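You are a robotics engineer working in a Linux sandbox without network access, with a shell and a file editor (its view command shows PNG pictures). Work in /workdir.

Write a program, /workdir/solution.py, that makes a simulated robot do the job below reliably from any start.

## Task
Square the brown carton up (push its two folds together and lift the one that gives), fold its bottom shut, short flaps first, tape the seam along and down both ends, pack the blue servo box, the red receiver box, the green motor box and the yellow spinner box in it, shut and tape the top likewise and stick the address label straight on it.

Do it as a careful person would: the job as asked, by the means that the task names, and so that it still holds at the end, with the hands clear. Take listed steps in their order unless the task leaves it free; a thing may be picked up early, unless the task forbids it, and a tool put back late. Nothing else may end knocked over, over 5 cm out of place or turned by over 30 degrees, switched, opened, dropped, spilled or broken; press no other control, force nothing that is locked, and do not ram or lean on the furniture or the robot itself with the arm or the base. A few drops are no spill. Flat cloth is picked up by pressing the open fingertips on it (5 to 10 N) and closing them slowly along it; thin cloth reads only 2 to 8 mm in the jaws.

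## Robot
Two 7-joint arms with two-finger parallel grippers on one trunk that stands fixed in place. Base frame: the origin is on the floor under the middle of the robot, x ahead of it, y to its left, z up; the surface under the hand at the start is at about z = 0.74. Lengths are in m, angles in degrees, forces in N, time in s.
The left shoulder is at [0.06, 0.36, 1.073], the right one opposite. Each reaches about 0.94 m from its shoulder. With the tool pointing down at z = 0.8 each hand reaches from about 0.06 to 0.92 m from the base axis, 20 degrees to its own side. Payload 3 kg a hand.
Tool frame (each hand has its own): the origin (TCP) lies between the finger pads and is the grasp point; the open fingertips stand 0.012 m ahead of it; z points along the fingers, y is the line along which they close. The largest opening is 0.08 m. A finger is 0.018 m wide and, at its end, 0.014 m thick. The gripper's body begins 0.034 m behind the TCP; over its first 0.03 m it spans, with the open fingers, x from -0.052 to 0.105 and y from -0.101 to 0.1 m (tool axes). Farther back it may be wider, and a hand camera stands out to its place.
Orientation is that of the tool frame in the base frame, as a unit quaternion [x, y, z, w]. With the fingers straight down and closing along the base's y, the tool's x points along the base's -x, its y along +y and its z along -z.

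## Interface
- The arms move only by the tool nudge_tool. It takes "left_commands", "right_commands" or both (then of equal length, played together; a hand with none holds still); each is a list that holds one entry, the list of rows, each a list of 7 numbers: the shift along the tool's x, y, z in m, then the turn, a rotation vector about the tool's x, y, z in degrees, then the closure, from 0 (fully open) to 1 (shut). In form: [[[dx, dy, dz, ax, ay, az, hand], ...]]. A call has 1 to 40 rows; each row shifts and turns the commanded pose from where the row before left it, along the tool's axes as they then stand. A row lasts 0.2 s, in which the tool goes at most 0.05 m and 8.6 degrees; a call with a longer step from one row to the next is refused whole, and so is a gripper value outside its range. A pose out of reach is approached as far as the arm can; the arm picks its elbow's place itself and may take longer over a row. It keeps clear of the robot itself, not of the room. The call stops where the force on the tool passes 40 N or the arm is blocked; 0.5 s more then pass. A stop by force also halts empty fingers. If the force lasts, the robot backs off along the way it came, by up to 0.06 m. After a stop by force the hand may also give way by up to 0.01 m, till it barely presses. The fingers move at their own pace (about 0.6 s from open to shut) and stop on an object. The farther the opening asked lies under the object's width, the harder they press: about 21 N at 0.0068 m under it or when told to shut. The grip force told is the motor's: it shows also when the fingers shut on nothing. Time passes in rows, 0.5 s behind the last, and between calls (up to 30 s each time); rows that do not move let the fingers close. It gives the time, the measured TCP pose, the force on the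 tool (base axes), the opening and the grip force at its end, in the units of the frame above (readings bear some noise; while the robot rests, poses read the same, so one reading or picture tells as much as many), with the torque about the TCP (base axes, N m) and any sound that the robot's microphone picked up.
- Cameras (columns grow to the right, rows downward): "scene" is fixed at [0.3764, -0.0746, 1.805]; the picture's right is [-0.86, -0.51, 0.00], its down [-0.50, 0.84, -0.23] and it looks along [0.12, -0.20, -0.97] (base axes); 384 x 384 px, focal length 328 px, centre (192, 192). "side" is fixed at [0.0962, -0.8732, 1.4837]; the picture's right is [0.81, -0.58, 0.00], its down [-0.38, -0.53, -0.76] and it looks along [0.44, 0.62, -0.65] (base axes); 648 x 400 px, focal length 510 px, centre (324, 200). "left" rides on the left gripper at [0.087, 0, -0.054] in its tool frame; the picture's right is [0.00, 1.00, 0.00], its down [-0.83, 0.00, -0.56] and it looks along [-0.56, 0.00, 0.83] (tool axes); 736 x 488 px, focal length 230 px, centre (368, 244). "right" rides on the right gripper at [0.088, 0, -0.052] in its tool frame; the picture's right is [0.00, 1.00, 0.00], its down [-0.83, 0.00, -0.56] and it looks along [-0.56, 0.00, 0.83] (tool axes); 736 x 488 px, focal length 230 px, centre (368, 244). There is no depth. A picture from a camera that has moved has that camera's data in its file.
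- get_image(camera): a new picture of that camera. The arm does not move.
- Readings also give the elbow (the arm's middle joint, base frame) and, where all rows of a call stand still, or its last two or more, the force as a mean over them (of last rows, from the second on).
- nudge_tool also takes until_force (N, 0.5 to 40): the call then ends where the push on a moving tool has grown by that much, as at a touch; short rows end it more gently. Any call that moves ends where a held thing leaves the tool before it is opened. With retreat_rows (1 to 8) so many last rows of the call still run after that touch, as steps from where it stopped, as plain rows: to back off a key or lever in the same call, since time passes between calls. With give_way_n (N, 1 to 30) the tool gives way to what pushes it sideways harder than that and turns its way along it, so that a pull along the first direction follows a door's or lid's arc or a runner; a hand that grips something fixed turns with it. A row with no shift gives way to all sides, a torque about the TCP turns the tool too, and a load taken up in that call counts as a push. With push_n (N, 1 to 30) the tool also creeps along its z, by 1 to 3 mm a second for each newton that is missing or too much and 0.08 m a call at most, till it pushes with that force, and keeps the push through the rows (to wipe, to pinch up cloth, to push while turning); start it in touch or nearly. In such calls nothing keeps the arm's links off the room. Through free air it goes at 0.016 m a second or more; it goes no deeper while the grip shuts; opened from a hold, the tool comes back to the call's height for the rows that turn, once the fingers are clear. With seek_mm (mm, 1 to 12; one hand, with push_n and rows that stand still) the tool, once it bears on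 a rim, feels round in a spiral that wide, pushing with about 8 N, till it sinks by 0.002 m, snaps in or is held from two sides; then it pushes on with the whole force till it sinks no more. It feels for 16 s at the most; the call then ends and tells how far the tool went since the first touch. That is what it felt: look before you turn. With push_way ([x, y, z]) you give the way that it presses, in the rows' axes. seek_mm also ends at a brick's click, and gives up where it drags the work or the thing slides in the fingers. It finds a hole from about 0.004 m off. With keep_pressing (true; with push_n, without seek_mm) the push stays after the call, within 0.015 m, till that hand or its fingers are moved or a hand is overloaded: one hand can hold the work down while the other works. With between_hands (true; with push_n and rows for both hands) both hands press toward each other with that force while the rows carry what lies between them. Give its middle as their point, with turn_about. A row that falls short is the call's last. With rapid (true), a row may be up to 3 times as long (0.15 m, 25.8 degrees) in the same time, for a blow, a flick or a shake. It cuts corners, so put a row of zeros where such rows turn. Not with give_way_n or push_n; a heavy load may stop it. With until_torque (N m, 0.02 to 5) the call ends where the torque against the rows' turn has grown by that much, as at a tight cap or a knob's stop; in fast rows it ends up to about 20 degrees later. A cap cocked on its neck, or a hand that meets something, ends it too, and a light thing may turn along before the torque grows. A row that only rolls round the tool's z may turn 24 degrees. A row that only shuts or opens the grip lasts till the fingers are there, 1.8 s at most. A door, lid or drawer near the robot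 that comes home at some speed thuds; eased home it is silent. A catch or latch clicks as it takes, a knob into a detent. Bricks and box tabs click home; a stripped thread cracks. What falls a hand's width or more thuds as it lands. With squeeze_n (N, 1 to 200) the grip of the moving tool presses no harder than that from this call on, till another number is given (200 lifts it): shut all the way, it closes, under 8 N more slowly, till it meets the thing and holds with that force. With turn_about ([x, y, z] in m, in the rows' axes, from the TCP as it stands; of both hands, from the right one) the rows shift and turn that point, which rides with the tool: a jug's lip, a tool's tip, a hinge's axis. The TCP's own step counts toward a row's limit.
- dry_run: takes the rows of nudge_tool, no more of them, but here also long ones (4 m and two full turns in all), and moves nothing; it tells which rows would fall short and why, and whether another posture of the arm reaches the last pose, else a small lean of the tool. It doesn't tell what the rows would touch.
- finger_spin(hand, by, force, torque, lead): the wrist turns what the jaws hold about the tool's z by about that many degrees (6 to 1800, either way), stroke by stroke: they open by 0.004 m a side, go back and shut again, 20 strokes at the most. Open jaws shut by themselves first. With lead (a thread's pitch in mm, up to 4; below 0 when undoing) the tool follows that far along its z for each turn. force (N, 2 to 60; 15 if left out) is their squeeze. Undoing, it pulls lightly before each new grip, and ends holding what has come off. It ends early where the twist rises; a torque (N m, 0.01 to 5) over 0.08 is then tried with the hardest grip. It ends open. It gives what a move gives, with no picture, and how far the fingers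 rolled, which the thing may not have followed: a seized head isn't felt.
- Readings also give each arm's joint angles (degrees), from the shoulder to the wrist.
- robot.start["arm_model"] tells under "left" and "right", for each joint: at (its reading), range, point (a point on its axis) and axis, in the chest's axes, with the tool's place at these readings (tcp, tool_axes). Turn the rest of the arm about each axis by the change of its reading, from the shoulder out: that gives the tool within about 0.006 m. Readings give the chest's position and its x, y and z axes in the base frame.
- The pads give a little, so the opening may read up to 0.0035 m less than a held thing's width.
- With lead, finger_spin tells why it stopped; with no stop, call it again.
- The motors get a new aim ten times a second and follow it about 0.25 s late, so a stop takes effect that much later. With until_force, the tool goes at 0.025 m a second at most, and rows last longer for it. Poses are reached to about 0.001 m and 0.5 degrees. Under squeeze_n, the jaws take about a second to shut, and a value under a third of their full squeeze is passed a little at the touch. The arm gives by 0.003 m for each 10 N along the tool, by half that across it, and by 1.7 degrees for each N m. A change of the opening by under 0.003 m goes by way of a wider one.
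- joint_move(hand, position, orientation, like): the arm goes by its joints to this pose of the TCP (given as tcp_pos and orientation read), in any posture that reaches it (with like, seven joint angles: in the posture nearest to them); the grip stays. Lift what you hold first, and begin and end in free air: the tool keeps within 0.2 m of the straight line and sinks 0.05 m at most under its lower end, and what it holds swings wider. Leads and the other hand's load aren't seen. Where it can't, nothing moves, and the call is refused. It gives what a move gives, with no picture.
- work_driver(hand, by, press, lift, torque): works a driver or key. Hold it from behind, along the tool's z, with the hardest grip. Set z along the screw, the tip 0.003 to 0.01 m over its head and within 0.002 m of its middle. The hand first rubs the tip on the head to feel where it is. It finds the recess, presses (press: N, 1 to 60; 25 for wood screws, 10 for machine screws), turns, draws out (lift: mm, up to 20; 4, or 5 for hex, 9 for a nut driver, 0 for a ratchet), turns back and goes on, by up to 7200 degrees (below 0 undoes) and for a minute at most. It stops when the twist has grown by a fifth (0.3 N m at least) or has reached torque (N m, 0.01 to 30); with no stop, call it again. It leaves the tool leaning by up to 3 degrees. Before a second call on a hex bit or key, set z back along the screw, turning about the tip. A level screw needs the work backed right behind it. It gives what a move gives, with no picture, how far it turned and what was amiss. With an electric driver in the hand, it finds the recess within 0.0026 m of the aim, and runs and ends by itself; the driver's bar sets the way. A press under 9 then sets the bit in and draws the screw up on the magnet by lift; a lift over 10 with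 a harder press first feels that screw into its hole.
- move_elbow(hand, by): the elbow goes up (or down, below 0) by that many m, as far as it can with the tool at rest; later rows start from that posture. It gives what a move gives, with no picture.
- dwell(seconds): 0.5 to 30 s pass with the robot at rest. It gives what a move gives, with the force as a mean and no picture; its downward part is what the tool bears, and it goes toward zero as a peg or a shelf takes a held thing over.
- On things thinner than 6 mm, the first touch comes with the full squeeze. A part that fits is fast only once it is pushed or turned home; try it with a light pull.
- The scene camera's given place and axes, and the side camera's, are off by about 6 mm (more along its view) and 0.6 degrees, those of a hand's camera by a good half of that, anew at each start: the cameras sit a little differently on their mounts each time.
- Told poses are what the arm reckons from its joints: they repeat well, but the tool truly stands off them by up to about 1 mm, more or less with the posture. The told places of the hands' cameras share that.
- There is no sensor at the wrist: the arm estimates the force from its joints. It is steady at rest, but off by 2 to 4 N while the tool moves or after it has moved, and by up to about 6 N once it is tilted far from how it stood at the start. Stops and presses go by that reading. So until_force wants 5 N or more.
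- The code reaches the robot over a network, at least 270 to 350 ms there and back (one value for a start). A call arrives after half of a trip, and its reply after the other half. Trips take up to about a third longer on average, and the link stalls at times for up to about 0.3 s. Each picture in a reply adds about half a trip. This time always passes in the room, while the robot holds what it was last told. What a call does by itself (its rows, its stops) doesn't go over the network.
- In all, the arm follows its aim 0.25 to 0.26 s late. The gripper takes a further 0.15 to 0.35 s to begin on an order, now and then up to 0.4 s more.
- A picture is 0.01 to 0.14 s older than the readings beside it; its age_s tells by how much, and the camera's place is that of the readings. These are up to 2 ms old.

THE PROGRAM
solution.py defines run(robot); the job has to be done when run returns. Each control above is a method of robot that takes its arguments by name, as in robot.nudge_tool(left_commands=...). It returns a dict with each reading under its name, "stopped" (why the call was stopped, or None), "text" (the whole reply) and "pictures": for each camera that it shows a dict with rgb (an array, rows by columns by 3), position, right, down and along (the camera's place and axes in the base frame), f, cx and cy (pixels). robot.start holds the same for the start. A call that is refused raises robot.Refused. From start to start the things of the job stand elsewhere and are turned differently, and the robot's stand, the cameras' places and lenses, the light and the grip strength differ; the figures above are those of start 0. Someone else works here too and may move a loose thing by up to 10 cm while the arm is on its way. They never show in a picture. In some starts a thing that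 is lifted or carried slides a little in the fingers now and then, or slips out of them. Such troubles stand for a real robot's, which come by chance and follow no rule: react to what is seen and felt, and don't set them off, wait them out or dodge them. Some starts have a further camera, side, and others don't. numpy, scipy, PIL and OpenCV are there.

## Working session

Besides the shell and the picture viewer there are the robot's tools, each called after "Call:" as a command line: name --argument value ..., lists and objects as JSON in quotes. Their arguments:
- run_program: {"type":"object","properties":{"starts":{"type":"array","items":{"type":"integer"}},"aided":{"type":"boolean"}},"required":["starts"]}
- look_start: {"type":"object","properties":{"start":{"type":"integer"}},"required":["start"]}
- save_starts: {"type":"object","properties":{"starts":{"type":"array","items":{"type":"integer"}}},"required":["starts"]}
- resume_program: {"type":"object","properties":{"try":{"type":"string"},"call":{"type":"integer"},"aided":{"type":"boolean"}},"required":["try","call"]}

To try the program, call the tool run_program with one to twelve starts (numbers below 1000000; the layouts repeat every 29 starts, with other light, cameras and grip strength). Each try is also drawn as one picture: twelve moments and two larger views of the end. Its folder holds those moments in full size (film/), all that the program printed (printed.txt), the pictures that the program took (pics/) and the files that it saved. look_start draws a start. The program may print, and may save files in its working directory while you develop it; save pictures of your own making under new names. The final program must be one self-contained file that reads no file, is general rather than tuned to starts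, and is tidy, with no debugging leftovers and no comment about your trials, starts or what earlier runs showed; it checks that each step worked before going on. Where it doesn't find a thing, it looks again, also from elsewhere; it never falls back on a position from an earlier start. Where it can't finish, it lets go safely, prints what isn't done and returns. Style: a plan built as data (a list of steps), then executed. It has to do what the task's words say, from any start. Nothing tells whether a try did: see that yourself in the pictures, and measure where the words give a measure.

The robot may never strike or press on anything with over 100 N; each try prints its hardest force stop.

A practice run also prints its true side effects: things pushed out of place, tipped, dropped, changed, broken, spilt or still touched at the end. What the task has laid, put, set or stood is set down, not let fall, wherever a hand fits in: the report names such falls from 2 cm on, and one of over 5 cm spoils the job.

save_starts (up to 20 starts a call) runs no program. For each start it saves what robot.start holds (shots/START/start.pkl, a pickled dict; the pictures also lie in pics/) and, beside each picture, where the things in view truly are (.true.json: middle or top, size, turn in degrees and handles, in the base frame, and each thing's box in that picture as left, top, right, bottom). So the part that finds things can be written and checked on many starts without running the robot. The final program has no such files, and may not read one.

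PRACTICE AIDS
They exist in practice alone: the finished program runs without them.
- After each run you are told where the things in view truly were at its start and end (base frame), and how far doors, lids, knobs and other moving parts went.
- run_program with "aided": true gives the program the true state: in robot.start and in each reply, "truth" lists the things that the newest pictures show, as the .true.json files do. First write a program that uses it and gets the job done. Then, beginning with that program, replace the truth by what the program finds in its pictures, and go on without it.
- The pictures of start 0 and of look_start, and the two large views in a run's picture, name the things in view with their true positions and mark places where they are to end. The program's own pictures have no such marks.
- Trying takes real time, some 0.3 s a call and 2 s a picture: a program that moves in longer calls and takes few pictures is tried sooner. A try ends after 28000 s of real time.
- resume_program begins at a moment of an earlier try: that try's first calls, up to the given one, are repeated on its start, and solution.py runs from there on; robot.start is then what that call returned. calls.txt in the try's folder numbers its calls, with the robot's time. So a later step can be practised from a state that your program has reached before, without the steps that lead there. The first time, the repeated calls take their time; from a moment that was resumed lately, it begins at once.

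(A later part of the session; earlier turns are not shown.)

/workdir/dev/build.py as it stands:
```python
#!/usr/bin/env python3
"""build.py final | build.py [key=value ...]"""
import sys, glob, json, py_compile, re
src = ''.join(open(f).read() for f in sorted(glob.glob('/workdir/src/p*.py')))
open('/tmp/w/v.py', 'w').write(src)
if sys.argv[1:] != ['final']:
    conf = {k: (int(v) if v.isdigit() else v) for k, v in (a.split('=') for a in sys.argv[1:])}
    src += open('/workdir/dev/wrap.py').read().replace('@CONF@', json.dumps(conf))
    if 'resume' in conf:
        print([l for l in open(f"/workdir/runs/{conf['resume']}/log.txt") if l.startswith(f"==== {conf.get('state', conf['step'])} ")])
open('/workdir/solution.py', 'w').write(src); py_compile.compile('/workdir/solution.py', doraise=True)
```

Call:
resume_program --try "058_start25" --call 107 --aided true

```text
start 25: the program ran to its end; ended at 841 s after 206 calls; force stops 0; side effects: none; picture: runs/073_start25/film.png
truly, at the start (base frame, m): brown carton middle [0.734, -0.263, 0.742], turned -77.0 degrees; blue servo box middle [0.561, -0.169, 0.754], turned -17.0 degrees; brown carton inside top [0.691, -0.274, 0.818], turned -77.0 degrees; red receiver box middle [0.734, -0.078, 0.752], turned 61.0 degrees; green motor box middle [0.646, -0.105, 0.76], turned 180.0 degrees; yellow spinner box middle [0.823, 0.005, 0.758], turned 123.0 degrees; address label middle [0.877, -0.129, 0.815], turned -72.0 degrees; brown carton back bottom flap middle [0.682, -0.43, 0.751], turned to 0.0 degrees (shut 90.0, open 0.0); yellow polishing cloth middle [0.483, 0.151, 0.763], its own corners [[0.562, 0.175, 0.743], [0.542, 0.101, 0.75], [0.501, 0.096, 0.741], [0.457, 0.234, 0.742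]], 22% lying open; brown carton front bottom flap middle [0.648, -0.284, 0.742], turned to 0.0 degrees (shut 90.0, open 0.0); brown carton left bottom flap middle [0.645, -0.253, 0.748], turned to 0.0 degrees (shut 90.0, open 0.0); brown carton back wall middle [0.769, -0.409, 0.751], turned to 178.0 degrees (shut 90.0, open 0.0); brown carton left wall middle [0.727, -0.234, 0.748], turned to 2.0 degrees (shut 90.0, open 0.0); grey sock middle [0.661, 0.13, 0.769], its own corners (two of the hem, then the upper outer ends) [[0.635, 0.095, 0.745], [0.69, 0.147, 0.749], [0.648, 0.166, 0.75], [0.693, 0.171, 0.75]], the middle of its top edge [0.659, 0.091, 0.775], 21% lying open; brown carton back top flap middle [0.855, -0.389, 0.751], turned to 0.0 degrees (shut 90.0, open 0.0); red tape gun middle [0.704, -0.701, 0.769], turned -2.0 degrees
truly, at the end (base frame, m): brown carton middle [0.567, -0.236, 0.866], turned 180.0 degrees; blue servo box middle [0.666, -0.009, 0.754], turned -1.0 degrees; brown carton inside top [0.567, -0.312, 0.911], turned 180.0 degrees; red receiver box middle [0.734, -0.078, 0.752], turned 61.0 degrees; green motor box middle [0.646, -0.105, 0.76], turned 180.0 degrees; yellow spinner box middle [0.768, 0.006, 0.758], turned 90.0 degrees; address label middle [0.877, -0.129, 0.815], turned -72.0 degrees; brown carton back bottom flap middle [0.56, -0.359, 0.94], turned to 52.4 degrees (shut 90.0, open 0.0); brown carton back wall middle [0.56, -0.389, 0.866], turned to 92.4 degrees (shut 90.0, open 0.0); brown carton right bottom flap middle [0.495, -0.314, 0.914], turned to 89.0 degrees (shut 90.0, open 0.0); brown carton right wall middle [0.457, -0.312, 0.866], turned to 87.6 degrees (shut 90.0, open 0.0); brown carton left bottom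 flap middle [0.632, -0.311, 0.914], turned to 89.3 degrees (shut 90.0, open 0.0); brown carton front bottom flap middle [0.567, -0.266, 0.94], turned to 52.4 degrees (shut 90.0, open 0.0); brown carton back top flap middle [0.56, -0.389, 0.778], turned to 0.6 degrees (shut 90.0, open 0.0); yellow polishing cloth middle [0.483, 0.151, 0.763], its own corners [[0.562, 0.175, 0.743], [0.542, 0.101, 0.75], [0.501, 0.096, 0.741], [0.457, 0.234, 0.742]], 22% lying open; red tape gun middle [0.705, -0.706, 0.769], turned -2.0 degrees
truly, parts that move: brown carton back bottom flap turns from 90 (shut) to 0 (open) degrees: 0 at the start, 0 to 52.4 on the way, 52.4 at the end; brown carton front bottom flap turns from 90 (shut) to 0 (open) degrees: 0 at the start, 0 to 52.4 on the way, 52.4 at the end; brown carton left bottom flap turns from 90 (shut) to 0 (open) degrees: 0 at the start, 0 to 89.3 on the way, 89.3 at the end; brown carton back wall turns from 90 (shut) to 0 (open) degrees: 178 at the start, 92.4 to 178 on the way, 92.4 at the end; brown carton left wall turns from 90 (shut) to 0 (open) degrees: 2 at the start, 2 to 87.6 on the way, 87.6 at the end; brown carton back top flap turns from 90 (shut) to 0 (open) degrees: 0 at the start, 0 to 0.6 on the way, 0.6 at the end; brown carton right bottom flap turns from 90 (shut) to 0 (open) degrees: 89 at the start, 89 to 89 on the way, 89 at the end; brown carton right wall turns from 90 (shut) to 0 (open) degrees: 87.6 at the start, 87.6 to 87.6 on the way, 87.6 at the end
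While trying to experiment: the hand met something at the tape gun
Not done: experiment
```

```bash
cd /tmp/w; ./s 073:25 'grip_gun:178[0-5]|regrip_gun:18(3[1-8]|4[2-5])|fetch_gun|leave_gun' | sed -E 's/ q[-0-9,]{10,}//g' | tail -n +16
```

```text
[132] lay_gun:1820 t349 |R 594,-641,769 F-0,2,1 w21.9 ## gun[657,-661,767 y-2 t175] 
   STOCK front 0.448 mat 0.076 leaflet 0.908 carton 563,-313,-1 gun 801,-618,-2 [-184.      -3.       0.767] 
   FIT gun 800,-618 -1.8 q0.52 d -0,0 0.5
[153] home_in:1465 t394 |R 594,-639,826 F1,1,1 w55.9
   FIT gun 800,-618 -2.0 q0.45 d -1,-1 -0.1
[155] home_in:1465 t398 |R 596,-644,767 F1,1,1 w55.9
[156] grip_gun:1788 t400 |R 596,-643,767 F1,2,1 w22.0
[157] carry_gun:1812 t406 |R 558,-361,1110 F0,-0,-2 w21.9 ## gun[588,-399,1069 y-37 t136] 
[158] carry_gun:1812 t411 |R 521,-78,1096 F2,-1,-3 w21.9 ## gun[504,-74,1035 y-20 t90] 
[165] regrip_gun:1839 t436 |R 520,-78,1080 F2,-1,2 w70.3 ## gun[536,-67,1036 y-115 t90] 
[166] regrip_gun:1840 t438 |R 520,-78,1080 F0,-1,2 w21.9 ## gun[538,-67,1036 y-74 t89] 
[169] carry_gun:1812 t448 |R 590,-398,1100 F1,0,-2 w21.9 ## gun[633,-405,1078 y-37 t44] 
[170] carry_gun:1812 t453 |R 660,-718,808 F0,0,-2 w21.9 ## gun[704,-703,797 y-2 t1] 
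[171] lay_gun:1820 t455 |R 659,-719,780 F2,0,3 w21.9 ## gun[704,-703,770 y-2 t1] 
#### on back
   FIT gun 844,-757 -1.5 q0.75 d 1,-1 0.3
[178] home_in:1465 t470 |R 659,-720,838 F0,0,1 w55.9
   FIT gun 843,-758 -1.7 q0.74 d -1,-1 -0.2
[180] home_in:1465 t474 |R 658,-720,778 F1,1,0 w55.9
[181] grip_gun:1788 t475 |R 658,-720,777 F0,1,0 w21.9 ## gun[703,-704,769 y-1 t0] 
[182] carry_gun:1812 t481 |R 589,-399,1100 F1,-1,-4 w21.9 ## gun[633,-408,1080 y-36 t45] 
[183] carry_gun:1812 t486 |R 521,-78,1080 F2,-0,-1 w21.9 ## gun[538,-70,1035 y-68 t90] 
[190] regrip_gun:1839 t509 |R 521,-78,1096 F3,-1,3 w70.1 ## gun[520,-87,1034 y72 t90] 
[191] regrip_gun:1840 t510 |R 520,-78,1097 F1,-0,2 w33.9 ## gun[521,-87,1034 y41 t90] 
[194] carry_gun:1812 t520 |R 520,-78,1096 F3,-0,2 w33.9 ## gun[521,-88,1034 y74 t90] 
[201] regrip_gun:1839 t544 |R 521,-78,1096 F2,-1,3 w69.8
[202] regrip_gun:1840 t546 |R 520,-78,1096 F1,-1,2 w33.9 ## gun[521,-54,1033 y-83 t90] 
[205] carry_gun:1812 t556 |R 569,-365,1120 F0,0,-1 w33.9 ## gun[619,-384,1078 y-38 t53] 
[206] carry_gun:1812 t561 |R 616,-651,821 F0,2,-2 w33.9 ## gun[683,-654,821 y-2 t90] 
[207] lay_gun:1820 t563 |R 616,-651,790 F1,2,-0 w33.9 ## gun[684,-654,790 y-2 t90] 
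   STOCK front 0.448 mat 0.076 leaflet 0.908 carton 563,-313,-1 gun 799,-656,-2 [-90.    -21.5     0.888] 
   FIT gun 797,-656 -1.7 q0.62 d -1,-0 -0.1
[228] home_in:1465 t607 |R 596,-650,846 F0,1,2 w55.9
   FIT gun 798,-656 -1.6 q0.56 d 0,0 0.1
[230] home_in:1465 t611 |R 618,-651,791 F-1,1,2 w55.9
[231] grip_gun:1788 t613 |R 618,-651,790 F-0,1,2 w33.9 ## gun[685,-653,789 y-2 t90] 
[232] carry_gun:1812 t619 |R 569,-364,1119 F0,-1,-2 w33.9 ## gun[618,-381,1078 y-37 t53] 
[233] carry_gun:1812 t624 |R 521,-78,1096 F3,-0,-2 w33.9 ## gun[521,-53,1034 y34 t90] 
[240] regrip_gun:1839 t647 |R 520,-78,1079 F3,-2,3 w69.8 ## gun[537,-70,1034 y-4 t90] 
[241] regrip_gun:1840 t649 |R 520,-78,1079 F-0,-2,3 w21.9 ## gun[538,-70,1034 y-3 t90] 
[244] carry_gun:1812 t658 |R 590,-399,1100 F1,1,-1 w21.9 ## gun[634,-409,1079 y-36 t45] 
[245] carry_gun:1812 t664 |R 659,-720,807 F1,1,-3 w21.9 ## gun[705,-705,799 y-2 t0] 
[246] lay_gun:1820 t666 |R 658,-720,778 F-0,1,-3 w21.9 ## gun[704,-704,770 y-2 t0] 
#### backward
   FIT gun 846,-758 -1.3 q0.71 d 2,-0 0.4
[253] home_in:1465 t680 |R 660,-721,837 F1,1,1 w55.9
   FIT gun 845,-759 -1.6 q0.69 d -1,-1 -0.2
[255] home_in:1465 t684 |R 659,-721,778 F0,0,1 w55.9
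[256] grip_gun:1788 t686 |R 659,-720,778 F-1,0,1 w21.9 ## gun[705,-705,769 y-1 t0] 
[257] carry_gun:1812 t693 |R 658,-681,806 F1,1,-4 w21.9 ## gun[622,-651,798 y118 t0] 
[258] lay_gun:1820 t695 |R 658,-681,778 F1,0,-2 w21.9 ## gun[621,-651,769 y118 t0] 
   STOCK front 0.448 mat 0.076 leaflet 0.908 carton 563,-313,-1 gun 600,-502,118 [0.    0.    0.769] 
[273]  t726 |L 349,350,1100 F2,-0,1 w79.9
[274] joint  t729 |R 581,-570,1071 F0,-0,0 w79.9
   FIT gun 598,-504 118.7 q0.84 d -1,-2 0.4
[279] home_in:1465 t741 |R 660,-683,838 F1,1,1 w55.9
   FIT gun 599,-504 118.6 q0.79 d 1,-0 -0.1
[281] home_in:1465 t745 |R 660,-683,777 F0,1,1 w55.9
[282] grip_gun:1788 t747 |R 660,-683,778 F0,0,2 w21.9 ## gun[622,-651,769 y119 t0] 
[283] carry_gun:1812 t752 |R 593,-396,1056 F1,-1,-3 w21.9 ## gun[550,-408,1032 y-173 t43] 
[284] carry_gun:1812 t758 |R 521,-78,1080 F2,-0,-2 w21.9 ## gun[538,-69,1033 y168 t90] 
[291] regrip_gun:1839 t783 |R 520,-78,1080 F2,-1,1 w69.8 ## gun[536,-69,1033 y173 t90] 
[292] regrip_gun:1840 t785 |R 520,-78,1080 F0,-1,2 w21.9 ## gun[538,-69,1033 y37 t90] 
[295] carry_gun:1812 t795 |R 589,-400,1100 F1,0,-0 w21.9 ## gun[635,-409,1078 y-36 t45] 
[296] carry_gun:1812 t800 |R 658,-722,808 F0,0,-5 w21.9 ## gun[705,-706,799 y-2 t0] 
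[297] lay_gun:1820 t802 |R 658,-722,778 F0,0,-1 w21.9 ## gun[706,-706,769 y-2 t0] 
#### drag
   FIT gun 846,-761 -1.8 q0.69 d 2,-2 -0.2
[304] home_in:1465 t818 |R 554,-719,829 F0,2,2 w55.9
   FIT gun 846,-764 -2.3 q0.65 d 0,-3 -0.5
[306] home_in:1465 t822 |R 582,-721,784 F1,1,1 w55.9 STOP stopped in row 2 (right hand): the force on the tool changed by as much as was asked; the commanded pose now lies on the row's line, as far along 
   TROUBLE Trouble('the hand met something at the tape gun')
   peak 5 
==== 99 let go after call 306 cpu 15
[307] let_go:1967 t823 |L 520,130,1221 F1,-1,1 w49.9 |R 582,-721,784 F1,1,1 w55.9
   peak 3 
```

```bash
cd /tmp/w; cp -r /workdir/src /tmp/w/src_074; /workdir/dev/build.py attempts=4; df -h /workdir | tail -1; du -sh /workdir/runs
```

```text
/dev/vda        252G  4.6G   77G   6% /
3.1G	/workdir/runs
```

Call:
run_program --starts '[30,34,40,44,52,55,56,31]' --aided true

```text
start 30: the program ran to its end; ended at 1672 s after 618 calls; force stops 3, the hardest at 51 N; side effects: none; picture: runs/074_start30/film.png
truly, at the start (base frame, m): brown carton middle [0.538, -0.269, 0.742], turned -90.0 degrees; blue servo box middle [0.547, -0.08, 0.754], turned -88.0 degrees; brown carton inside top [0.494, -0.269, 0.818], turned -90.0 degrees; red receiver box middle [0.746, -0.027, 0.752], turned 109.0 degrees; green motor box middle [0.644, 0.008, 0.76], turned -89.0 degrees; yellow spinner box middle [0.544, 0.011, 0.758], turned -60.0 degrees; address label middle [0.743, -0.144, 0.815], turned -90.0 degrees; brown carton back wall middle [0.538, -0.419, 0.751], turned to 178.0 degrees (shut 90.0, open 0.0); brown carton right wall middle [0.538, -0.449, 0.744], turned to 2.0 degrees (shut 90.0, open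 0.0); grey sock middle [0.561, 0.13, 0.769], its own corners (two of the hem, then the upper outer ends) [[0.535, 0.095, 0.745], [0.59, 0.147, 0.749], [0.548, 0.166, 0.75], [0.593, 0.171, 0.75]], the middle of its top edge [0.559, 0.091, 0.775], 21% lying open; brown carton back bottom flap middle [0.449, -0.419, 0.751], turned to 0.0 degrees (shut 90.0, open 0.0); brown carton right bottom flap middle [0.453, -0.449, 0.744], turned to -0.0 degrees (shut 90.0, open 0.0); yellow polishing cloth middle [0.383, 0.151, 0.763], its own corners [[0.462, 0.175, 0.743], [0.442, 0.101, 0.75], [0.401, 0.096, 0.741], [0.357, 0.234, 0.742]], 22% lying open; brown carton back top flap middle [0.627, -0.419, 0.751], turned to 0.0 degrees (shut 90.0, open 0.0); brown carton right top flap middle [0.623, -0.449, 0.744], turned to -0.0 degrees (shut 90.0, open 0.0); red tape gun middle [0.582, -0.66, 0.769], turned 10.0 degrees
truly, at the end (base frame, m): brown carton middle [0.547, -0.228, 0.793], turned 0.0 degrees; blue servo box middle [0.543, -0.272, 0.759], turned 90.0 degrees; brown carton inside top [0.547, -0.305, 0.748], turned 0.0 degrees; red receiver box middle [0.542, -0.337, 0.757], turned 88.0 degrees; green motor box middle [0.544, -0.337, 0.789], turned -92.0 degrees; yellow spinner box middle [0.546, -0.275, 0.791], turned -179.0 degrees; address label middle [0.546, -0.265, 0.845], turned 90.0 degrees; red tape gun middle [0.584, -0.66, 0.769], turned 10.0 degrees; brown carton back top flap middle [0.541, -0.344, 0.843], turned to 90.0 degrees (shut 90.0, open 0.0); yellow polishing cloth middle [0.383, 0.151, 0.763], its own corners [[0.462, 0.175, 0.743], [0.442, 0.101, 0.75], [0.401, 0.096, 0.741], [0.357, 0.234, 0.742]], 22% lying open; brown carton back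 wall middle [0.541, -0.382, 0.792], turned to 87.6 degrees (shut 90.0, open 0.0); brown carton left top flap middle [0.475, -0.307, 0.839], turned to 90.7 degrees (shut 90.0, open 0.0); brown carton left wall middle [0.437, -0.306, 0.792], turned to 92.4 degrees (shut 90.0, open 0.0); red terry cloth middle [0.627, 0.304, 0.76], its own corners [[0.617, 0.329, 0.743], [0.731, 0.328, 0.743], [0.74, 0.3, 0.743], [0.544, 0.37, 0.743]], 26% lying open; brown carton right top flap middle [0.613, -0.303, 0.839], turned to 90.0 degrees (shut 90.0, open 0.0); brown carton front top flap middle [0.547, -0.266, 0.843], turned to 90.3 degrees (shut 90.0, open 0.0)
truly, parts that move: brown carton back wall turns from 90 (shut) to 0 (open) degrees: 178 at the start, 45 to 178 on the way, 87.6 at the end; brown carton right wall turns from 90 (shut) to 0 (open) degrees: 2 at the start, 2 to 135 on the way, 92.4 at the end; brown carton back bottom flap turns from 90 (shut) to 0 (open) degrees: 0 at the start, 0 to 90.3 on the way, 90 at the end; brown carton right bottom flap turns from 90 (shut) to 0 (open) degrees: -0 at the start, -0 to 151.6 on the way, 89.7 at the end; brown carton back top flap turns from 90 (shut) to 0 (open) degrees: 0 at the start, -120.4 to 90.3 on the way, 90 at the end; brown carton right top flap turns from 90 (shut) to 0 (open) degrees: -0 at the start, -23.2 to 148.8 on the way, 90 at the end; brown carton left bottom flap turns from 90 (shut) to 0 (open) degrees: 0 at the start, 0 to 151.9 on the way, 89.7 at the end; brown carton left wall turns from 90 (shut) to 0 (open) degrees: 2 at the start, 2 to 135 on the way, 92.4 at the end
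While trying to square the carton up: stopped in row 21 (right hand): the force on the tool passed its limit at 50 N (the readings are from after the stop); the commanded pose is now the measured one
While trying to square the carton up: stopped in row 21 (right hand): the force on the tool passed its limit at 51 N (the readings are from after the stop); the commanded pose is now the measured one
While trying to square the carton up: stopped in row 20 (right hand): the force on the tool passed its limit at 41 N (the readings are from after the stop); the commanded pose is now the measured one
While trying to tape the bottom: the carton seems to have moved
While trying to spread the top's long flaps: the carton seems to have moved
While trying to pack the yellow spinner box: the yellow box isn't where it was
The carton is packed, taped and labelled.

start 34: the program ran to its end; ended at 360 s after 154 calls; force stops 4, the hardest at 44 N; side effects: none; picture: runs/074_start34/film.png
truly, at the start (base frame, m): blue servo box middle [0.595, -0.014, 0.754], turned 16.0 degrees; brown carton inside top [0.605, -0.214, 0.818], turned -104.0 degrees; red receiver box middle [0.506, -0.01, 0.752], turned -116.0 degrees; green motor box middle [0.744, -0.047, 0.76], turned -10.0 degrees; yellow spinner box middle [0.812, -0.286, 0.758], turned -15.0 degrees; address label middle [0.885, -0.134, 0.815], turned -70.0 degrees; yellow polishing cloth middle [0.483, 0.151, 0.763], its own corners [[0.562, 0.175, 0.743], [0.542, 0.101, 0.75], [0.501, 0.096, 0.741], [0.457, 0.234, 0.742]], 22% lying open; grey sock middle [0.661, 0.13, 0.769], its own corners (two of the hem, then the upper outer ends) [[0.635, 0.095, 0.745], [0.69, 0.147, 0.749], [0.648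, 0.166, 0.75], [0.693, 0.171, 0.75]], the middle of its top edge [0.659, 0.091, 0.775], 21% lying open; brown carton back bottom flap middle [0.526, -0.349, 0.751], turned to 0.0 degrees (shut 90.0, open 0.0); brown carton right bottom flap middle [0.522, -0.379, 0.744], turned to -0.0 degrees (shut 90.0, open 0.0); brown carton back wall middle [0.612, -0.37, 0.751], turned to 178.0 degrees (shut 90.0, open 0.0); brown carton right wall middle [0.604, -0.4, 0.744], turned to 2.0 degrees (shut 90.0, open 0.0); brown carton front bottom flap middle [0.562, -0.203, 0.742], turned to 0.0 degrees (shut 90.0, open 0.0); brown carton left bottom flap middle [0.573, -0.175, 0.748], turned to 0.0 degrees (shut 90.0, open 0.0); grey sock middle [0.805, 0.126, 0.771], its own corners (two of the hem, then the upper outer ends) [[0.759, 0.146, 0.743], [0.795, 0.106, 0.754], [0.813, 0.134, 0.741], [0.83, 0.181, 0.742]], the middle of its top edge [0.813, 0.139, 0.83], 22% lying open; brown carton back top flap middle [0.698, -0.392, 0.751], turned to 0.0 degrees (shut 90.0, open 0.0)
truly, at the end (base frame, m): brown carton middle [0.553, -0.275, 0.742], turned -97.0 degrees; blue servo box middle [0.653, -0.037, 0.754], turned 0.0 degrees; brown carton inside top [0.509, -0.269, 0.818], turned -97.0 degrees; red receiver box middle [0.506, -0.01, 0.752], turned -116.0 degrees; green motor box middle [0.744, -0.047, 0.76], turned -10.0 degrees; yellow spinner box middle [0.812, -0.286, 0.758], turned -15.0 degrees; address label middle [0.885, -0.134, 0.815], turned -70.0 degrees; brown carton back bottom flap middle [0.453, -0.367, 0.854], turned to 0.6 degrees (shut 90.0, open 0.0); brown carton back wall middle [0.541, -0.377, 0.854], turned to 133.6 degrees (shut 90.0, open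 0.0); brown carton right bottom flap middle [0.451, -0.422, 0.797], turned to -0.2 degrees (shut 90.0, open 0.0); brown carton right wall middle [0.535, -0.432, 0.797], turned to 46.4 degrees (shut 90.0, open 0.0); brown carton back top flap middle [0.63, -0.387, 0.854], turned to 0.5 degrees (shut 90.0, open 0.0); brown carton right top flap middle [0.619, -0.441, 0.797], turned to -0.1 degrees (shut 90.0, open 0.0); red tape gun middle [0.657, -0.618, 0.769], turned -4.0 degrees; yellow polishing cloth middle [0.483, 0.151, 0.763], its own corners [[0.562, 0.175, 0.743], [0.542, 0.101, 0.75], [0.501, 0.096, 0.741], [0.457, 0.234, 0.742]], 22% lying open
truly, parts that move: brown carton back bottom flap turns from 90 (shut) to 0 (open) degrees: 0 at the start, 0 to 0.6 on the way, 0.6 at the end; brown carton right bottom flap turns from 90 (shut) to 0 (open) degrees: -0 at the start, -0.3 to 0.1 on the way, -0.2 at the end; brown carton back wall turns from 90 (shut) to 0 (open) degrees: 178 at the start, 76.9 to 178 on the way, 133.6 at the end; brown carton right wall turns from 90 (shut) to 0 (open) degrees: 2 at the start, 2 to 103.1 on the way, 46.4 at the end; brown carton front bottom flap turns from 90 (shut) to 0 (open) degrees: 0 at the start, -0.1 to 0.1 on the way, 0.1 at the end; brown carton left bottom flap turns from 90 (shut) to 0 (open) degrees: 0 at the start, 0 to 0.3 on the way, 0.3 at the end; brown carton back top flap turns from 90 (shut) to 0 (open) degrees: 0 at the start, 0 to 0.5 on the way, 0.5 at the end; brown carton right top flap turns from 90 (shut) to 0 (open) degrees: -0 at the start, -0.2 to -0 on the way, -0.1 at the end
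While trying to square the carton up: stopped in row 21 (right hand): the force on the tool passed its limit at 42 N (the readings are from after the stop); the commanded pose is now the measured one
While trying to square the carton up: stopped in row 21 (right hand): the force on the tool passed its limit at 44 N (the readings are from after the stop); the commanded pose is now the measured one
While trying to square the carton up: stopped in row 9 (right hand): the force on the tool passed its limit at 42 N (the readings are from after the stop); the commanded pose is now the measured one
While trying to square the carton up: stopped in row 10 (right hand): the force on the tool passed its limit at 40 N (the readings are from after the stop); the commanded pose is now the measured one
Not done: make room; bring the flat carton into reach; square the carton up; stand it bottom up; fold the bottom's short flaps; turn it lengthwise; fold the bottom's long flaps; tape the bottom; have the tape gun back in its place; turn the carton over; spread the top's long flaps; spread the top's short flaps; pack the blue servo box; pack the red receiver box; pack the green motor box; pack the yellow spinner box; fold the top's short flaps; fold the top's long flaps; tape the top; take the label; stick the label on; press it on; leave the tape gun in its place; clear the hands

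start 40: the program ran to its end; ended at 1159 s after 447 calls; force stops 0; side effects: none; picture: runs/074_start40/film.png
truly, at the start (base frame, m): brown carton middle [0.594, -0.379, 0.742], turned -92.0 degrees; blue servo box middle [0.587, -0.171, 0.754], turned -84.0 degrees; brown carton inside top [0.55, -0.377, 0.818], turned -92.0 degrees; red receiver box middle [0.496, -0.161, 0.752], turned 11.0 degrees; green motor box middle [0.684, -0.183, 0.76], turned 129.0 degrees; yellow spinner box middle [0.711, -0.092, 0.758], turned -18.0 degrees; address label middle [0.804, -0.139, 0.815], turned -100.0 degrees; brown carton back bottom flap middle [0.501, -0.526, 0.751], turned to 0.0 degrees (shut 90.0, open 0.0); brown carton right bottom flap middle [0.504, -0.556, 0.744], turned to -0.0 degrees (shut 90.0, open 0.0); brown carton back wall middle [0.59, -0.529, 0.751], turned to 178.0 degrees (shut 90.0, open 0.0); brown carton right wall middle [0.589, -0.559, 0.744], turned to 2.0 degrees (shut 90.0, open 0.0); brown carton front bottom flap middle [0.506, -0.376, 0.742], turned to 0.0 degrees (shut 90.0, open 0.0); brown carton left bottom flap middle [0.51, -0.346, 0.748], turned to 0.0 degrees (shut 90.0, open 0.0); yellow polishing cloth middle [0.483, 0.051, 0.763], its own corners [[0.563, 0.075, 0.743], [0.542, 0.001, 0.75], [0.502, -0.004, 0.741], [0.457, 0.134, 0.742]], 22% lying open; brown carton left wall middle [0.595, -0.349, 0.748], turned to 2.0 degrees (shut 90.0, open 0.0); brown carton back top flap middle [0.679, -0.531, 0.751], turned to 0.0 degrees (shut 90.0, open 0.0)
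truly, at the end (base frame, m): brown carton middle [0.56, -0.237, 0.792], turned 2.0 degrees; blue servo box middle [0.56, -0.28, 0.759], turned 92.0 degrees; brown carton inside top [0.563, -0.314, 0.748], turned 2.0 degrees; green motor box middle [0.56, -0.345, 0.787], turned 2.0 degrees; yellow spinner box middle [0.56, -0.282, 0.791], turned 92.0 degrees; address label middle [0.562, -0.279, 0.845], turned 91.0 degrees; brown carton back top flap middle [0.558, -0.352, 0.843], turned to 90.0 degrees (shut 90.0, open 0.0); brown carton back wall middle [0.559, -0.391, 0.792], turned to 87.7 degrees (shut 90.0, open 0.0); brown carton left top flap middle [0.491, -0.318, 0.839], turned to 90.0 degrees (shut 90.0, open 0.0); red tape gun middle [0.677, -0.748, 0.769], turned 25.0 degrees; brown carton left wall middle [0.453, -0.318, 0.792], turned to 92.3 degrees (shut 90.0, open 0.0); brown carton right top flap middle [0.628, -0.31, 0.839], turned to 90.0 degrees (shut 90.0, open 0.0); brown carton front top flap middle [0.561, -0.275, 0.843], turned to 90.3 degrees (shut 90.0, open 0.0)
truly, parts that move: brown carton back bottom flap turns from 90 (shut) to 0 (open) degrees: 0 at the start, 0 to 90.3 on the way, 90 at the end; brown carton right bottom flap turns from 90 (shut) to 0 (open) degrees: -0 at the start, -0 to 153.4 on the way, 89.7 at the end; brown carton back wall turns from 90 (shut) to 0 (open) degrees: 178 at the start, 45 to 178 on the way, 87.7 at the end; brown carton right wall turns from 90 (shut) to 0 (open) degrees: 2 at the start, 2 to 135 on the way, 92.3 at the end; brown carton front bottom flap turns from 90 (shut) to 0 (open) degrees: 0 at the start, 0 to 90.3 on the way, 90 at the end; brown carton left bottom flap turns from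 90 (shut) to 0 (open) degrees: 0 at the start, 0 to 149.3 on the way, 89.7 at the end; brown carton left wall turns from 90 (shut) to 0 (open) degrees: 2 at the start, 2 to 135 on the way, 92.3 at the end; brown carton back top flap turns from 90 (shut) to 0 (open) degrees: 0 at the start, -120.9 to 90.3 on the way, 90 at the end
While trying to make room: the blue box isn't where it was
The carton is packed, taped and labelled.

start 44: the program ran to its end; ended at 332 s after 144 calls; force stops 4, the hardest at 47 N; side effects: none; picture: runs/074_start44/film.png
truly, at the start (base frame, m): brown carton middle [0.533, -0.306, 0.742], turned -68.0 degrees; blue servo box middle [0.482, -0.072, 0.754], turned 104.0 degrees; brown carton inside top [0.492, -0.323, 0.818], turned -68.0 degrees; red receiver box middle [0.403, 0.028, 0.752], turned 22.0 degrees; green motor box middle [0.663, -0.072, 0.76], turned 156.0 degrees; yellow spinner box middle [0.57, -0.01, 0.758], turned 27.0 degrees; address label middle [0.771, -0.064, 0.815], turned -110.0 degrees; grey sock middle [0.561, 0.13, 0.769], its own corners (two of the hem, then the upper outer ends) [[0.535, 0.095, 0.745], [0.59, 0.147, 0.749], [0.548, 0.166, 0.75], [0.593, 0.171, 0.75]], the middle of its top edge [0.559, 0.091, 0.775], 21% lying open; yellow polishing cloth middle [0.383, 0.151, 0.763], its own corners [[0.462, 0.175, 0.743], [0.442, 0.101, 0.75], [0.401, 0.096, 0.741], [0.357, 0.234, 0.742]], 22% lying open; brown carton left bottom flap middle [0.443, -0.311, 0.748], turned to 0.0 degrees (shut 90.0, open 0.0); brown carton front bottom flap middle [0.451, -0.34, 0.742], turned to 0.0 degrees (shut 90.0, open 0.0); brown carton left wall middle [0.522, -0.278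, 0.748], turned to 2.0 degrees (shut 90.0, open 0.0); grey sock middle [0.705, 0.126, 0.771], its own corners (two of the hem, then the upper outer ends) [[0.659, 0.146, 0.743], [0.695, 0.106, 0.754], [0.713, 0.134, 0.741], [0.73, 0.181, 0.742]], the middle of its top edge [0.713, 0.139, 0.83], 22% lying open; brown carton back bottom flap middle [0.508, -0.479, 0.751], turned to 0.0 degrees (shut 90.0, open 0.0); brown carton right bottom flap middle [0.523, -0.505, 0.744], turned to -0.0 degrees (shut 90.0, open 0.0); brown carton back wall middle [0.59, -0.445, 0.751], turned to 178.0 degrees (shut 90.0, open 0.0)
truly, at the end (base frame, m): brown carton middle [0.5, -0.346, 0.742], turned -95.0 degrees; blue servo box middle [0.484, -0.069, 0.754], turned 105.0 degrees; brown carton inside top [0.456, -0.342, 0.818], turned -95.0 degrees; red receiver box middle [0.403, 0.028, 0.752], turned 22.0 degrees; green motor box middle [0.663, -0.072, 0.76], turned 156.0 degrees; yellow spinner box middle [0.57, -0.01, 0.758], turned 27.0 degrees; address label middle [0.771, -0.064, 0.815], turned -110.0 degrees; brown carton back wall middle [0.492, -0.439, 0.863], turned to 128.5 degrees (shut 90.0, open 0.0); brown carton back bottom flap middle [0.404, -0.431, 0.863], turned to 0.0 degrees (shut 90.0, open 0.0); brown carton back top flap middle [0.581, -0.447, 0.863], turned to 0.0 degrees (shut 90.0, open 0.0); brown carton right wall middle [0.487, -0.498, 0.801], turned to 51.5 degrees (shut 90.0, open 0.0); brown carton right bottom flap middle [0.402, -0.491, 0.801], turned to 0.0 degrees (shut 90.0, open 0.0); brown carton right top flap middle [0.572, -0.506, 0.801], turned to 0.0 degrees (shut 90.0, open 0.0); red tape gun middle [0.572, -0.657, 0.769],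 turned -13.0 degrees; yellow polishing cloth middle [0.383, 0.151, 0.763], its own corners [[0.462, 0.175, 0.743], [0.442, 0.101, 0.75], [0.401, 0.096, 0.741], [0.357, 0.234, 0.742]], 22% lying open; red terry cloth middle [0.627, 0.304, 0.76], its own corners [[0.617, 0.329, 0.743], [0.731, 0.328, 0.743], [0.74, 0.3, 0.743], [0.544, 0.37, 0.743]], 26% lying open
truly, parts that move: brown carton left bottom flap turns from 90 (shut) to 0 (open) degrees: 0 at the start, 0 to 0 on the way, -0 at the end; brown carton front bottom flap turns from 90 (shut) to 0 (open) degrees: 0 at the start, 0 to 0.2 on the way, 0.1 at the end; brown carton left wall turns from 90 (shut) to 0 (open) degrees: 2 at the start, 2 to 108.5 on the way, 51.5 at the end; brown carton back bottom flap turns from 90 (shut) to 0 (open) degrees: 0 at the start, 0 to 0 on the way, 0 at the end; brown carton right bottom flap turns from 90 (shut) to 0 (open) degrees: -0 at the start, -0 to 0.1 on the way, 0 at the end; brown carton back wall turns from 90 (shut) to 0 (open) degrees: 178 at the start, 71.5 to 178 on the way, 128.5 at the end; brown carton back top flap turns from 90 (shut) to 0 (open) degrees: 0 at the start, 0 to 0 on the way, 0 at the end; brown carton right wall turns from 90 (shut) to 0 (open) degrees: 2 at the start, 2 to 108.5 on the way, 51.5 at the end
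While trying to square the carton up: stopped in row 8 (right hand): the force on the tool passed its limit at 47 N (the readings are from after the stop); the commanded pose is now the measured one
While trying to square the carton up: stopped in row 9 (right hand): the force on the tool passed its limit at 43 N (the readings are from after the stop); the commanded pose is now the measured one
While trying to square the carton up: stopped in row 9 (right hand): the force on the tool passed its limit at 43 N (the readings are from after the stop); the commanded pose is now the measured one
While trying to square the carton up: stopped in row 17 (right hand): the force on the tool passed its limit at 42 N (the readings are from after the stop); the commanded pose is now the measured one
Not done: make room; bring the flat carton into reach; square the carton up; stand it bottom up; fold the bottom's short flaps; turn it lengthwise; fold the bottom's long flaps; tape the bottom; have the tape gun back in its place; turn the carton over; spread the top's long flaps; spread the top's short flaps; pack the blue servo box; pack the red receiver box; pack the green motor box; pack the yellow spinner box; fold the top's short flaps; fold the top's long flaps; tape the top; take the label; stick the label on; press it on; leave the tape gun in its place; clear the hands

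start 52: the program ran to its end; ended at 518 s after 220 calls; force stops 4, the hardest at 44 N; side effects: none; picture: runs/074_start52/film.png
truly, at the start (base frame, m): brown carton middle [0.499, -0.297, 0.742], turned -79.0 degrees; blue servo box middle [0.434, -0.108, 0.754], turned -172.0 degrees; brown carton inside top [0.455, -0.305, 0.818], turned -79.0 degrees; red receiver box middle [0.601, -0.004, 0.752], turned -130.0 degrees; green motor box middle [0.55, -0.13, 0.76], turned 85.0 degrees; yellow spinner box middle [0.642, -0.137, 0.758], turned -81.0 degrees; address label middle [0.743, -0.144, 0.815], turned -90.0 degrees; brown carton front bottom flap middle [0.412, -0.313, 0.742], turned to 0.0 degrees (shut 90.0, open 0.0); brown carton left bottom flap middle [0.41, -0.283, 0.748], turned to 0.0 degrees (shut 90.0, open 0.0); brown carton back bottom flap middle [0.44, -0.46, 0.751], turned to 0.0 degrees (shut 90.0, open 0.0); brown carton left wall middle [0.493, -0.267, 0.748], turned to 2.0 degrees (shut 90.0, open 0.0); brown carton back wall middle [0.527, -0.444, 0.751], turned to 178.0 degrees (shut 90.0, open 0.0); yellow polishing cloth middle [0.383, 0.151, 0.763], its own corners [[0.462, 0.175, 0.743], [0.442, 0.101, 0.75], [0.401, 0.096, 0.741], [0.357, 0.234, 0.742]], 22% lying open; grey sock middle [0.561, 0.13, 0.769], its own corners (two of the hem, then the upper outer ends) [[0.535, 0.095, 0.745], [0.59, 0.147, 0.749], [0.548, 0.166, 0.75], [0.593, 0.171, 0.75]], the middle of its top edge [0.559, 0.091, 0.775], 21% lying open; brown carton left top flap middle [0.577, -0.251, 0.748], turned to 0.0 degrees (shut 90.0, open 0.0); brown carton front top flap middle [0.586, -0.28, 0.742], turned to 0.0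 degrees (shut 90.0, open 0.0)
truly, at the end (base frame, m): brown carton middle [0.529, -0.26, 0.742], turned -95.0 degrees; blue servo box middle [0.408, -0.025, 0.754], turned -180.0 degrees; brown carton inside top [0.484, -0.256, 0.818], turned -95.0 degrees; red receiver box middle [0.601, -0.004, 0.752], turned -130.0 degrees; green motor box middle [0.707, -0.026, 0.76], turned -180.0 degrees; yellow spinner box middle [0.468, 0.038, 0.758], turned 180.0 degrees; address label middle [0.743, -0.144, 0.815], turned -90.0 degrees; red tape gun middle [0.582, -0.66, 0.769], turned 10.0 degrees; yellow polishing cloth middle [0.383, 0.151, 0.763], its own corners [[0.462, 0.175, 0.743], [0.442, 0.101, 0.75], [0.401, 0.096, 0.741], [0.357, 0.234, 0.742]], 22% lying open; brown carton right bottom flap middle [0.428, -0.431, 0.745], turned to 0.4 degrees (shut 90.0, open 0.0); brown carton right wall middle [0.512, -0.439, 0.744], turned to 2.0 degrees (shut 90.0, open 0.0); brown carton back bottom flap middle [0.427, -0.401, 0.751], turned to 0.0 degrees (shut 90.0, open 0.0); brown carton back wall middle [0.515, -0.409, 0.751], turned to 178.0 degrees (shut 90.0, open 0.0); brown carton back top flap middle [0.604, -0.417, 0.751], turned to 0.4 degrees (shut 90.0, open 0.0); red terry cloth middle [0.627, 0.304, 0.76], its own corners [[0.617, 0.329, 0.743], [0.731, 0.328, 0.743], [0.74, 0.3, 0.743], [0.544, 0.37, 0.743]], 26% lying open
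truly, parts that move: brown carton front bottom flap turns from 90 (shut) to 0 (open) degrees: 0 at the start, -0.1 to 0.6 on the way, 0.3 at the end; brown carton left bottom flap turns from 90 (shut) to 0 (open) degrees: 0 at the start, -0.2 to 0.2 on the way, 0 at the end; brown carton back bottom flap turns from 90 (shut) to 0 (open) degrees: 0 at the start, -0.3 to 0.3 on the way, 0 at the end; brown carton left wall turns from 90 (shut) to 0 (open) degrees: 2 at the start, 2 to 2.1 on the way, 2 at the end; brown carton back wall turns from 90 (shut) to 0 (open) degrees: 178 at the start, 177.9 to 178 on the way, 178 at the end; brown carton left top flap turns from 90 (shut) to 0 (open) degrees: 0 at the start, 0 to 0.4 on the way, 0.4 at the end; brown carton front top flap turns from 90 (shut) to 0 (open) degrees: 0 at the start, -0.1 to 0.3 on the way, -0.1 at the end; brown carton back top flap turns from 90 (shut) to 0 (open) degrees: 0 at the start, -1.1 to 0.4 on the way, 0.4 at the end
While trying to bring the flat carton into reach: the flat carton didn't follow the fingers
While trying to square the carton up: stopped in row 20 (right hand): the force on the tool passed its limit at 42 N (the readings are from after the stop); the commanded pose is now the measured one
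While trying to square the carton up: stopped in row 21 (right hand): the force on the tool passed its limit at 44 N (the readings are from after the stop); the commanded pose is now the measured one
While trying to square the carton up: stopped in row 21 (right hand): the force on the tool passed its limit at 43 N (the readings are from after the stop); the commanded pose is now the measured one
While trying to square the carton up: stopped in row 21 (right hand): the force on the tool passed its limit at 41 N (the readings are from after the stop); the commanded pose is now the measured one
Not done: make room; bring the flat carton into reach; square the carton up; stand it bottom up; fold the bottom's short flaps; turn it lengthwise; fold the bottom's long flaps; tape the bottom; have the tape gun back in its place; turn the carton over; spread the top's long flaps; spread the top's short flaps; pack the blue servo box; pack the red receiver box; pack the green motor box; pack the yellow spinner box; fold the top's short flaps; fold the top's long flaps; tape the top; take the label; stick the label on; press it on; leave the tape gun in its place; clear the hands

start 55: the program ran to its end; ended at 1243 s after 493 calls; force stops 2, the hardest at 43 N; side effects: none; picture: runs/074_start55/film.png
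truly, at the start (base frame, m): brown carton middle [0.526, -0.308, 0.742], turned -86.0 degrees; blue servo box middle [0.592, 0.007, 0.754], turned 124.0 degrees; brown carton inside top [0.482, -0.311, 0.818], turned -86.0 degrees; red receiver box middle [0.537, -0.09, 0.752], turned -36.0 degrees; green motor box middle [0.45, -0.122, 0.76], turned 152.0 degrees; yellow spinner box middle [0.807, -0.049, 0.758], turned -94.0 degrees; address label middle [0.646, -0.113, 0.815], turned -85.0 degrees; brown carton left bottom flap middle [0.44, -0.283, 0.748], turned to 0.0 degrees (shut 90.0, open 0.0); brown carton front bottom flap middle [0.438, -0.314, 0.742], turned to 0.0 degrees (shut 90.0, open 0.0); brown carton left wall middle [0.525, -0.278, 0.748], turned to 2.0 degrees (shut 90.0, open 0.0); brown carton back bottom flap middle [0.447, -0.463, 0.751], turned to 0.0 degrees (shut 90.0, open 0.0); grey sock middle [0.561, 0.13, 0.769], its own corners (two of the hem, then the upper outer ends) [[0.535, 0.095, 0.745], [0.59, 0.147, 0.749], [0.548, 0.166, 0.75], [0.593, 0.171, 0.75]], the middle of its top edge [0.559, 0.091, 0.775], 21% lying open; brown carton back wall middle [0.536, -0.458, 0.751], turned to 178.0 degrees (shut 90.0, open 0.0); brown carton right bottom flap middle [0.453, -0.493, 0.744], turned to -0.0 degrees (shut 90.0, open 0.0); brown carton right wall middle [0.538, -0.488, 0.744], turned to 2.0 degrees (shut 90.0, open 0.0); brown carton left top flap middle [0.609, -0.273, 0.748], turned to 0.0 degrees (shut 90.0, open 0.0)
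truly, at the end (base frame, m): brown carton middle [0.486, -0.228, 0.792], turned 11.0 degrees; blue servo box middle [0.49, -0.271, 0.759], turned -70.0 degrees; brown carton inside top [0.5, -0.303, 0.748], turned 11.0 degrees; red receiver box middle [0.502, -0.335, 0.759], turned -81.0 degrees; green motor box middle [0.501, -0.337, 0.791], turned -169.0 degrees; yellow spinner box middle [0.491, -0.274, 0.791], turned 11.0 degrees; address label middle [0.493, -0.271, 0.845], turned 101.0 degrees; red tape gun middle [0.571, -0.663, 0.769], turned 10.0 degrees; brown carton back top flap middle [0.501, -0.343, 0.843], turned to 90.0 degrees (shut 90.0, open 0.0); yellow polishing cloth middle [0.383, 0.151, 0.763], its own corners [[0.462, 0.175, 0.743], [0.442, 0.101, 0.75], [0.401, 0.096, 0.741], [0.357, 0.234, 0.742]], 22% lying open; brown carton back wall middle [0.508, -0.38, 0.792], turned to 87.6 degrees (shut 90.0, open 0.0); brown carton left top flap middle [0.43, -0.319, 0.839], turned to 89.9 degrees (shut 90.0, open 0.0); brown carton left wall middle [0.392, -0.324, 0.792], turned to 92.4 degrees (shut 90.0, open 0.0); brown carton right top flap middle [0.564, -0.29, 0.839], turned to 89.9 degrees (shut 90.0, open 0.0); brown carton front top flap middle [0.493, -0.266, 0.843], turned to 90.2 degrees (shut 90.0, open 0.0); red terry cloth middle [0.627, 0.304, 0.76], its own corners [[0.617, 0.329, 0.743], [0.731, 0.328, 0.743], [0.74, 0.3, 0.743], [0.544, 0.37, 0.743]], 26% lying open
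truly, parts that move: brown carton left bottom flap turns from 90 (shut) to 0 (open) degrees: 0 at the start, 0 to 149.5 on the way, 89.7 at the end; brown carton front bottom flap turns from 90 (shut) to 0 (open) degrees: 0 at the start, -0.1 to 90.3 on the way, 90 at the end; brown carton left wall turns from 90 (shut) to 0 (open) degrees: 2 at the start, 2 to 135 on the way, 92.4 at the end; brown carton back bottom flap turns from 90 (shut) to 0 (open) degrees: 0 at the start, 0 to 90.3 on the way, 90 at the end; brown carton back wall turns from 90 (shut) to 0 (open) degrees: 178 at the start, 45 to 178 on the way, 87.6 at the end; brown carton right bottom flap turns from 90 (shut) to 0 (open) degrees: -0 at the start, -0 to 152 on the way, 89.7 at the end; brown carton right wall turns from 90 (shut) to 0 (open) degrees: 2 at the start, 2 to 135 on the way, 92.4 at the end; brown carton left top flap turns from 90 (shut) to 0 (open) degrees: 0 at the start, -77.8 to 151.1 on the way, 89.9 at the end
While trying to square the carton up: stopped in row 16 (left hand): the force on the tool passed its limit at 40 N (the readings are from after the stop); the commanded pose is now the measured one
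While trying to square the carton up: stopped in row 8 (right hand): the force on the tool passed its limit at 43 N (the readings are from after the stop); the commanded pose is now the measured one
While trying to tape the top: left hand out of reach, approached as far as the arm can: row 2 (row 2: joint 5, 6 at its end (1 is at the shoulder); short by 0.002 m and 5.0 degrees)
The carton is packed, taped and labelled.

start 56: the program ran to its end; ended at 1722 s after 709 calls; force stops 1, the hardest at 43 N; side effects: none; picture: runs/074_start56/film.png
truly, at the start (base frame, m): brown carton middle [0.507, -0.287, 0.742], turned -83.0 degrees; blue servo box middle [0.55, -0.107, 0.754], turned 169.0 degrees; brown carton inside top [0.463, -0.292, 0.818], turned -83.0 degrees; red receiver box middle [0.779, 0.005, 0.752], turned 6.0 degrees; green motor box middle [0.655, -0.074, 0.76], turned -168.0 degrees; yellow spinner box middle [0.458, -0.037, 0.758], turned -170.0 degrees; address label middle [0.774, -0.12, 0.815], turned -97.0 degrees; brown carton front bottom flap middle [0.419, -0.297, 0.742], turned to 0.0 degrees (shut 90.0, open 0.0); brown carton left bottom flap middle [0.419, -0.266, 0.748], turned to 0.0 degrees (shut 90.0, open 0.0); brown carton back bottom flap middle [0.436, -0.446, 0.751], turned to 0.0 degrees (shut 90.0, open 0.0); grey sock middle [0.561, 0.13, 0.769], its own corners (two of the hem, then the upper outer ends) [[0.535, 0.095, 0.745], [0.59, 0.147, 0.749], [0.548, 0.166, 0.75], [0.593, 0.171, 0.75]], the middle of its top edge [0.559, 0.091, 0.775], 21% lying open; yellow polishing cloth middle [0.383, 0.151, 0.763], its own corners [[0.462, 0.175, 0.743], [0.442, 0.101, 0.75], [0.401, 0.096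, 0.741], [0.357, 0.234, 0.742]], 22% lying open; brown carton right bottom flap middle [0.443, -0.475, 0.744], turned to -0.0 degrees (shut 90.0, open 0.0); brown carton left wall middle [0.504, -0.257, 0.748], turned to 2.0 degrees (shut 90.0, open 0.0); brown carton back wall middle [0.524, -0.435, 0.751], turned to 178.0 degrees (shut 90.0, open 0.0); brown carton right wall middle [0.528, -0.466, 0.744], turned to 2.0 degrees (shut 90.0, open 0.0)
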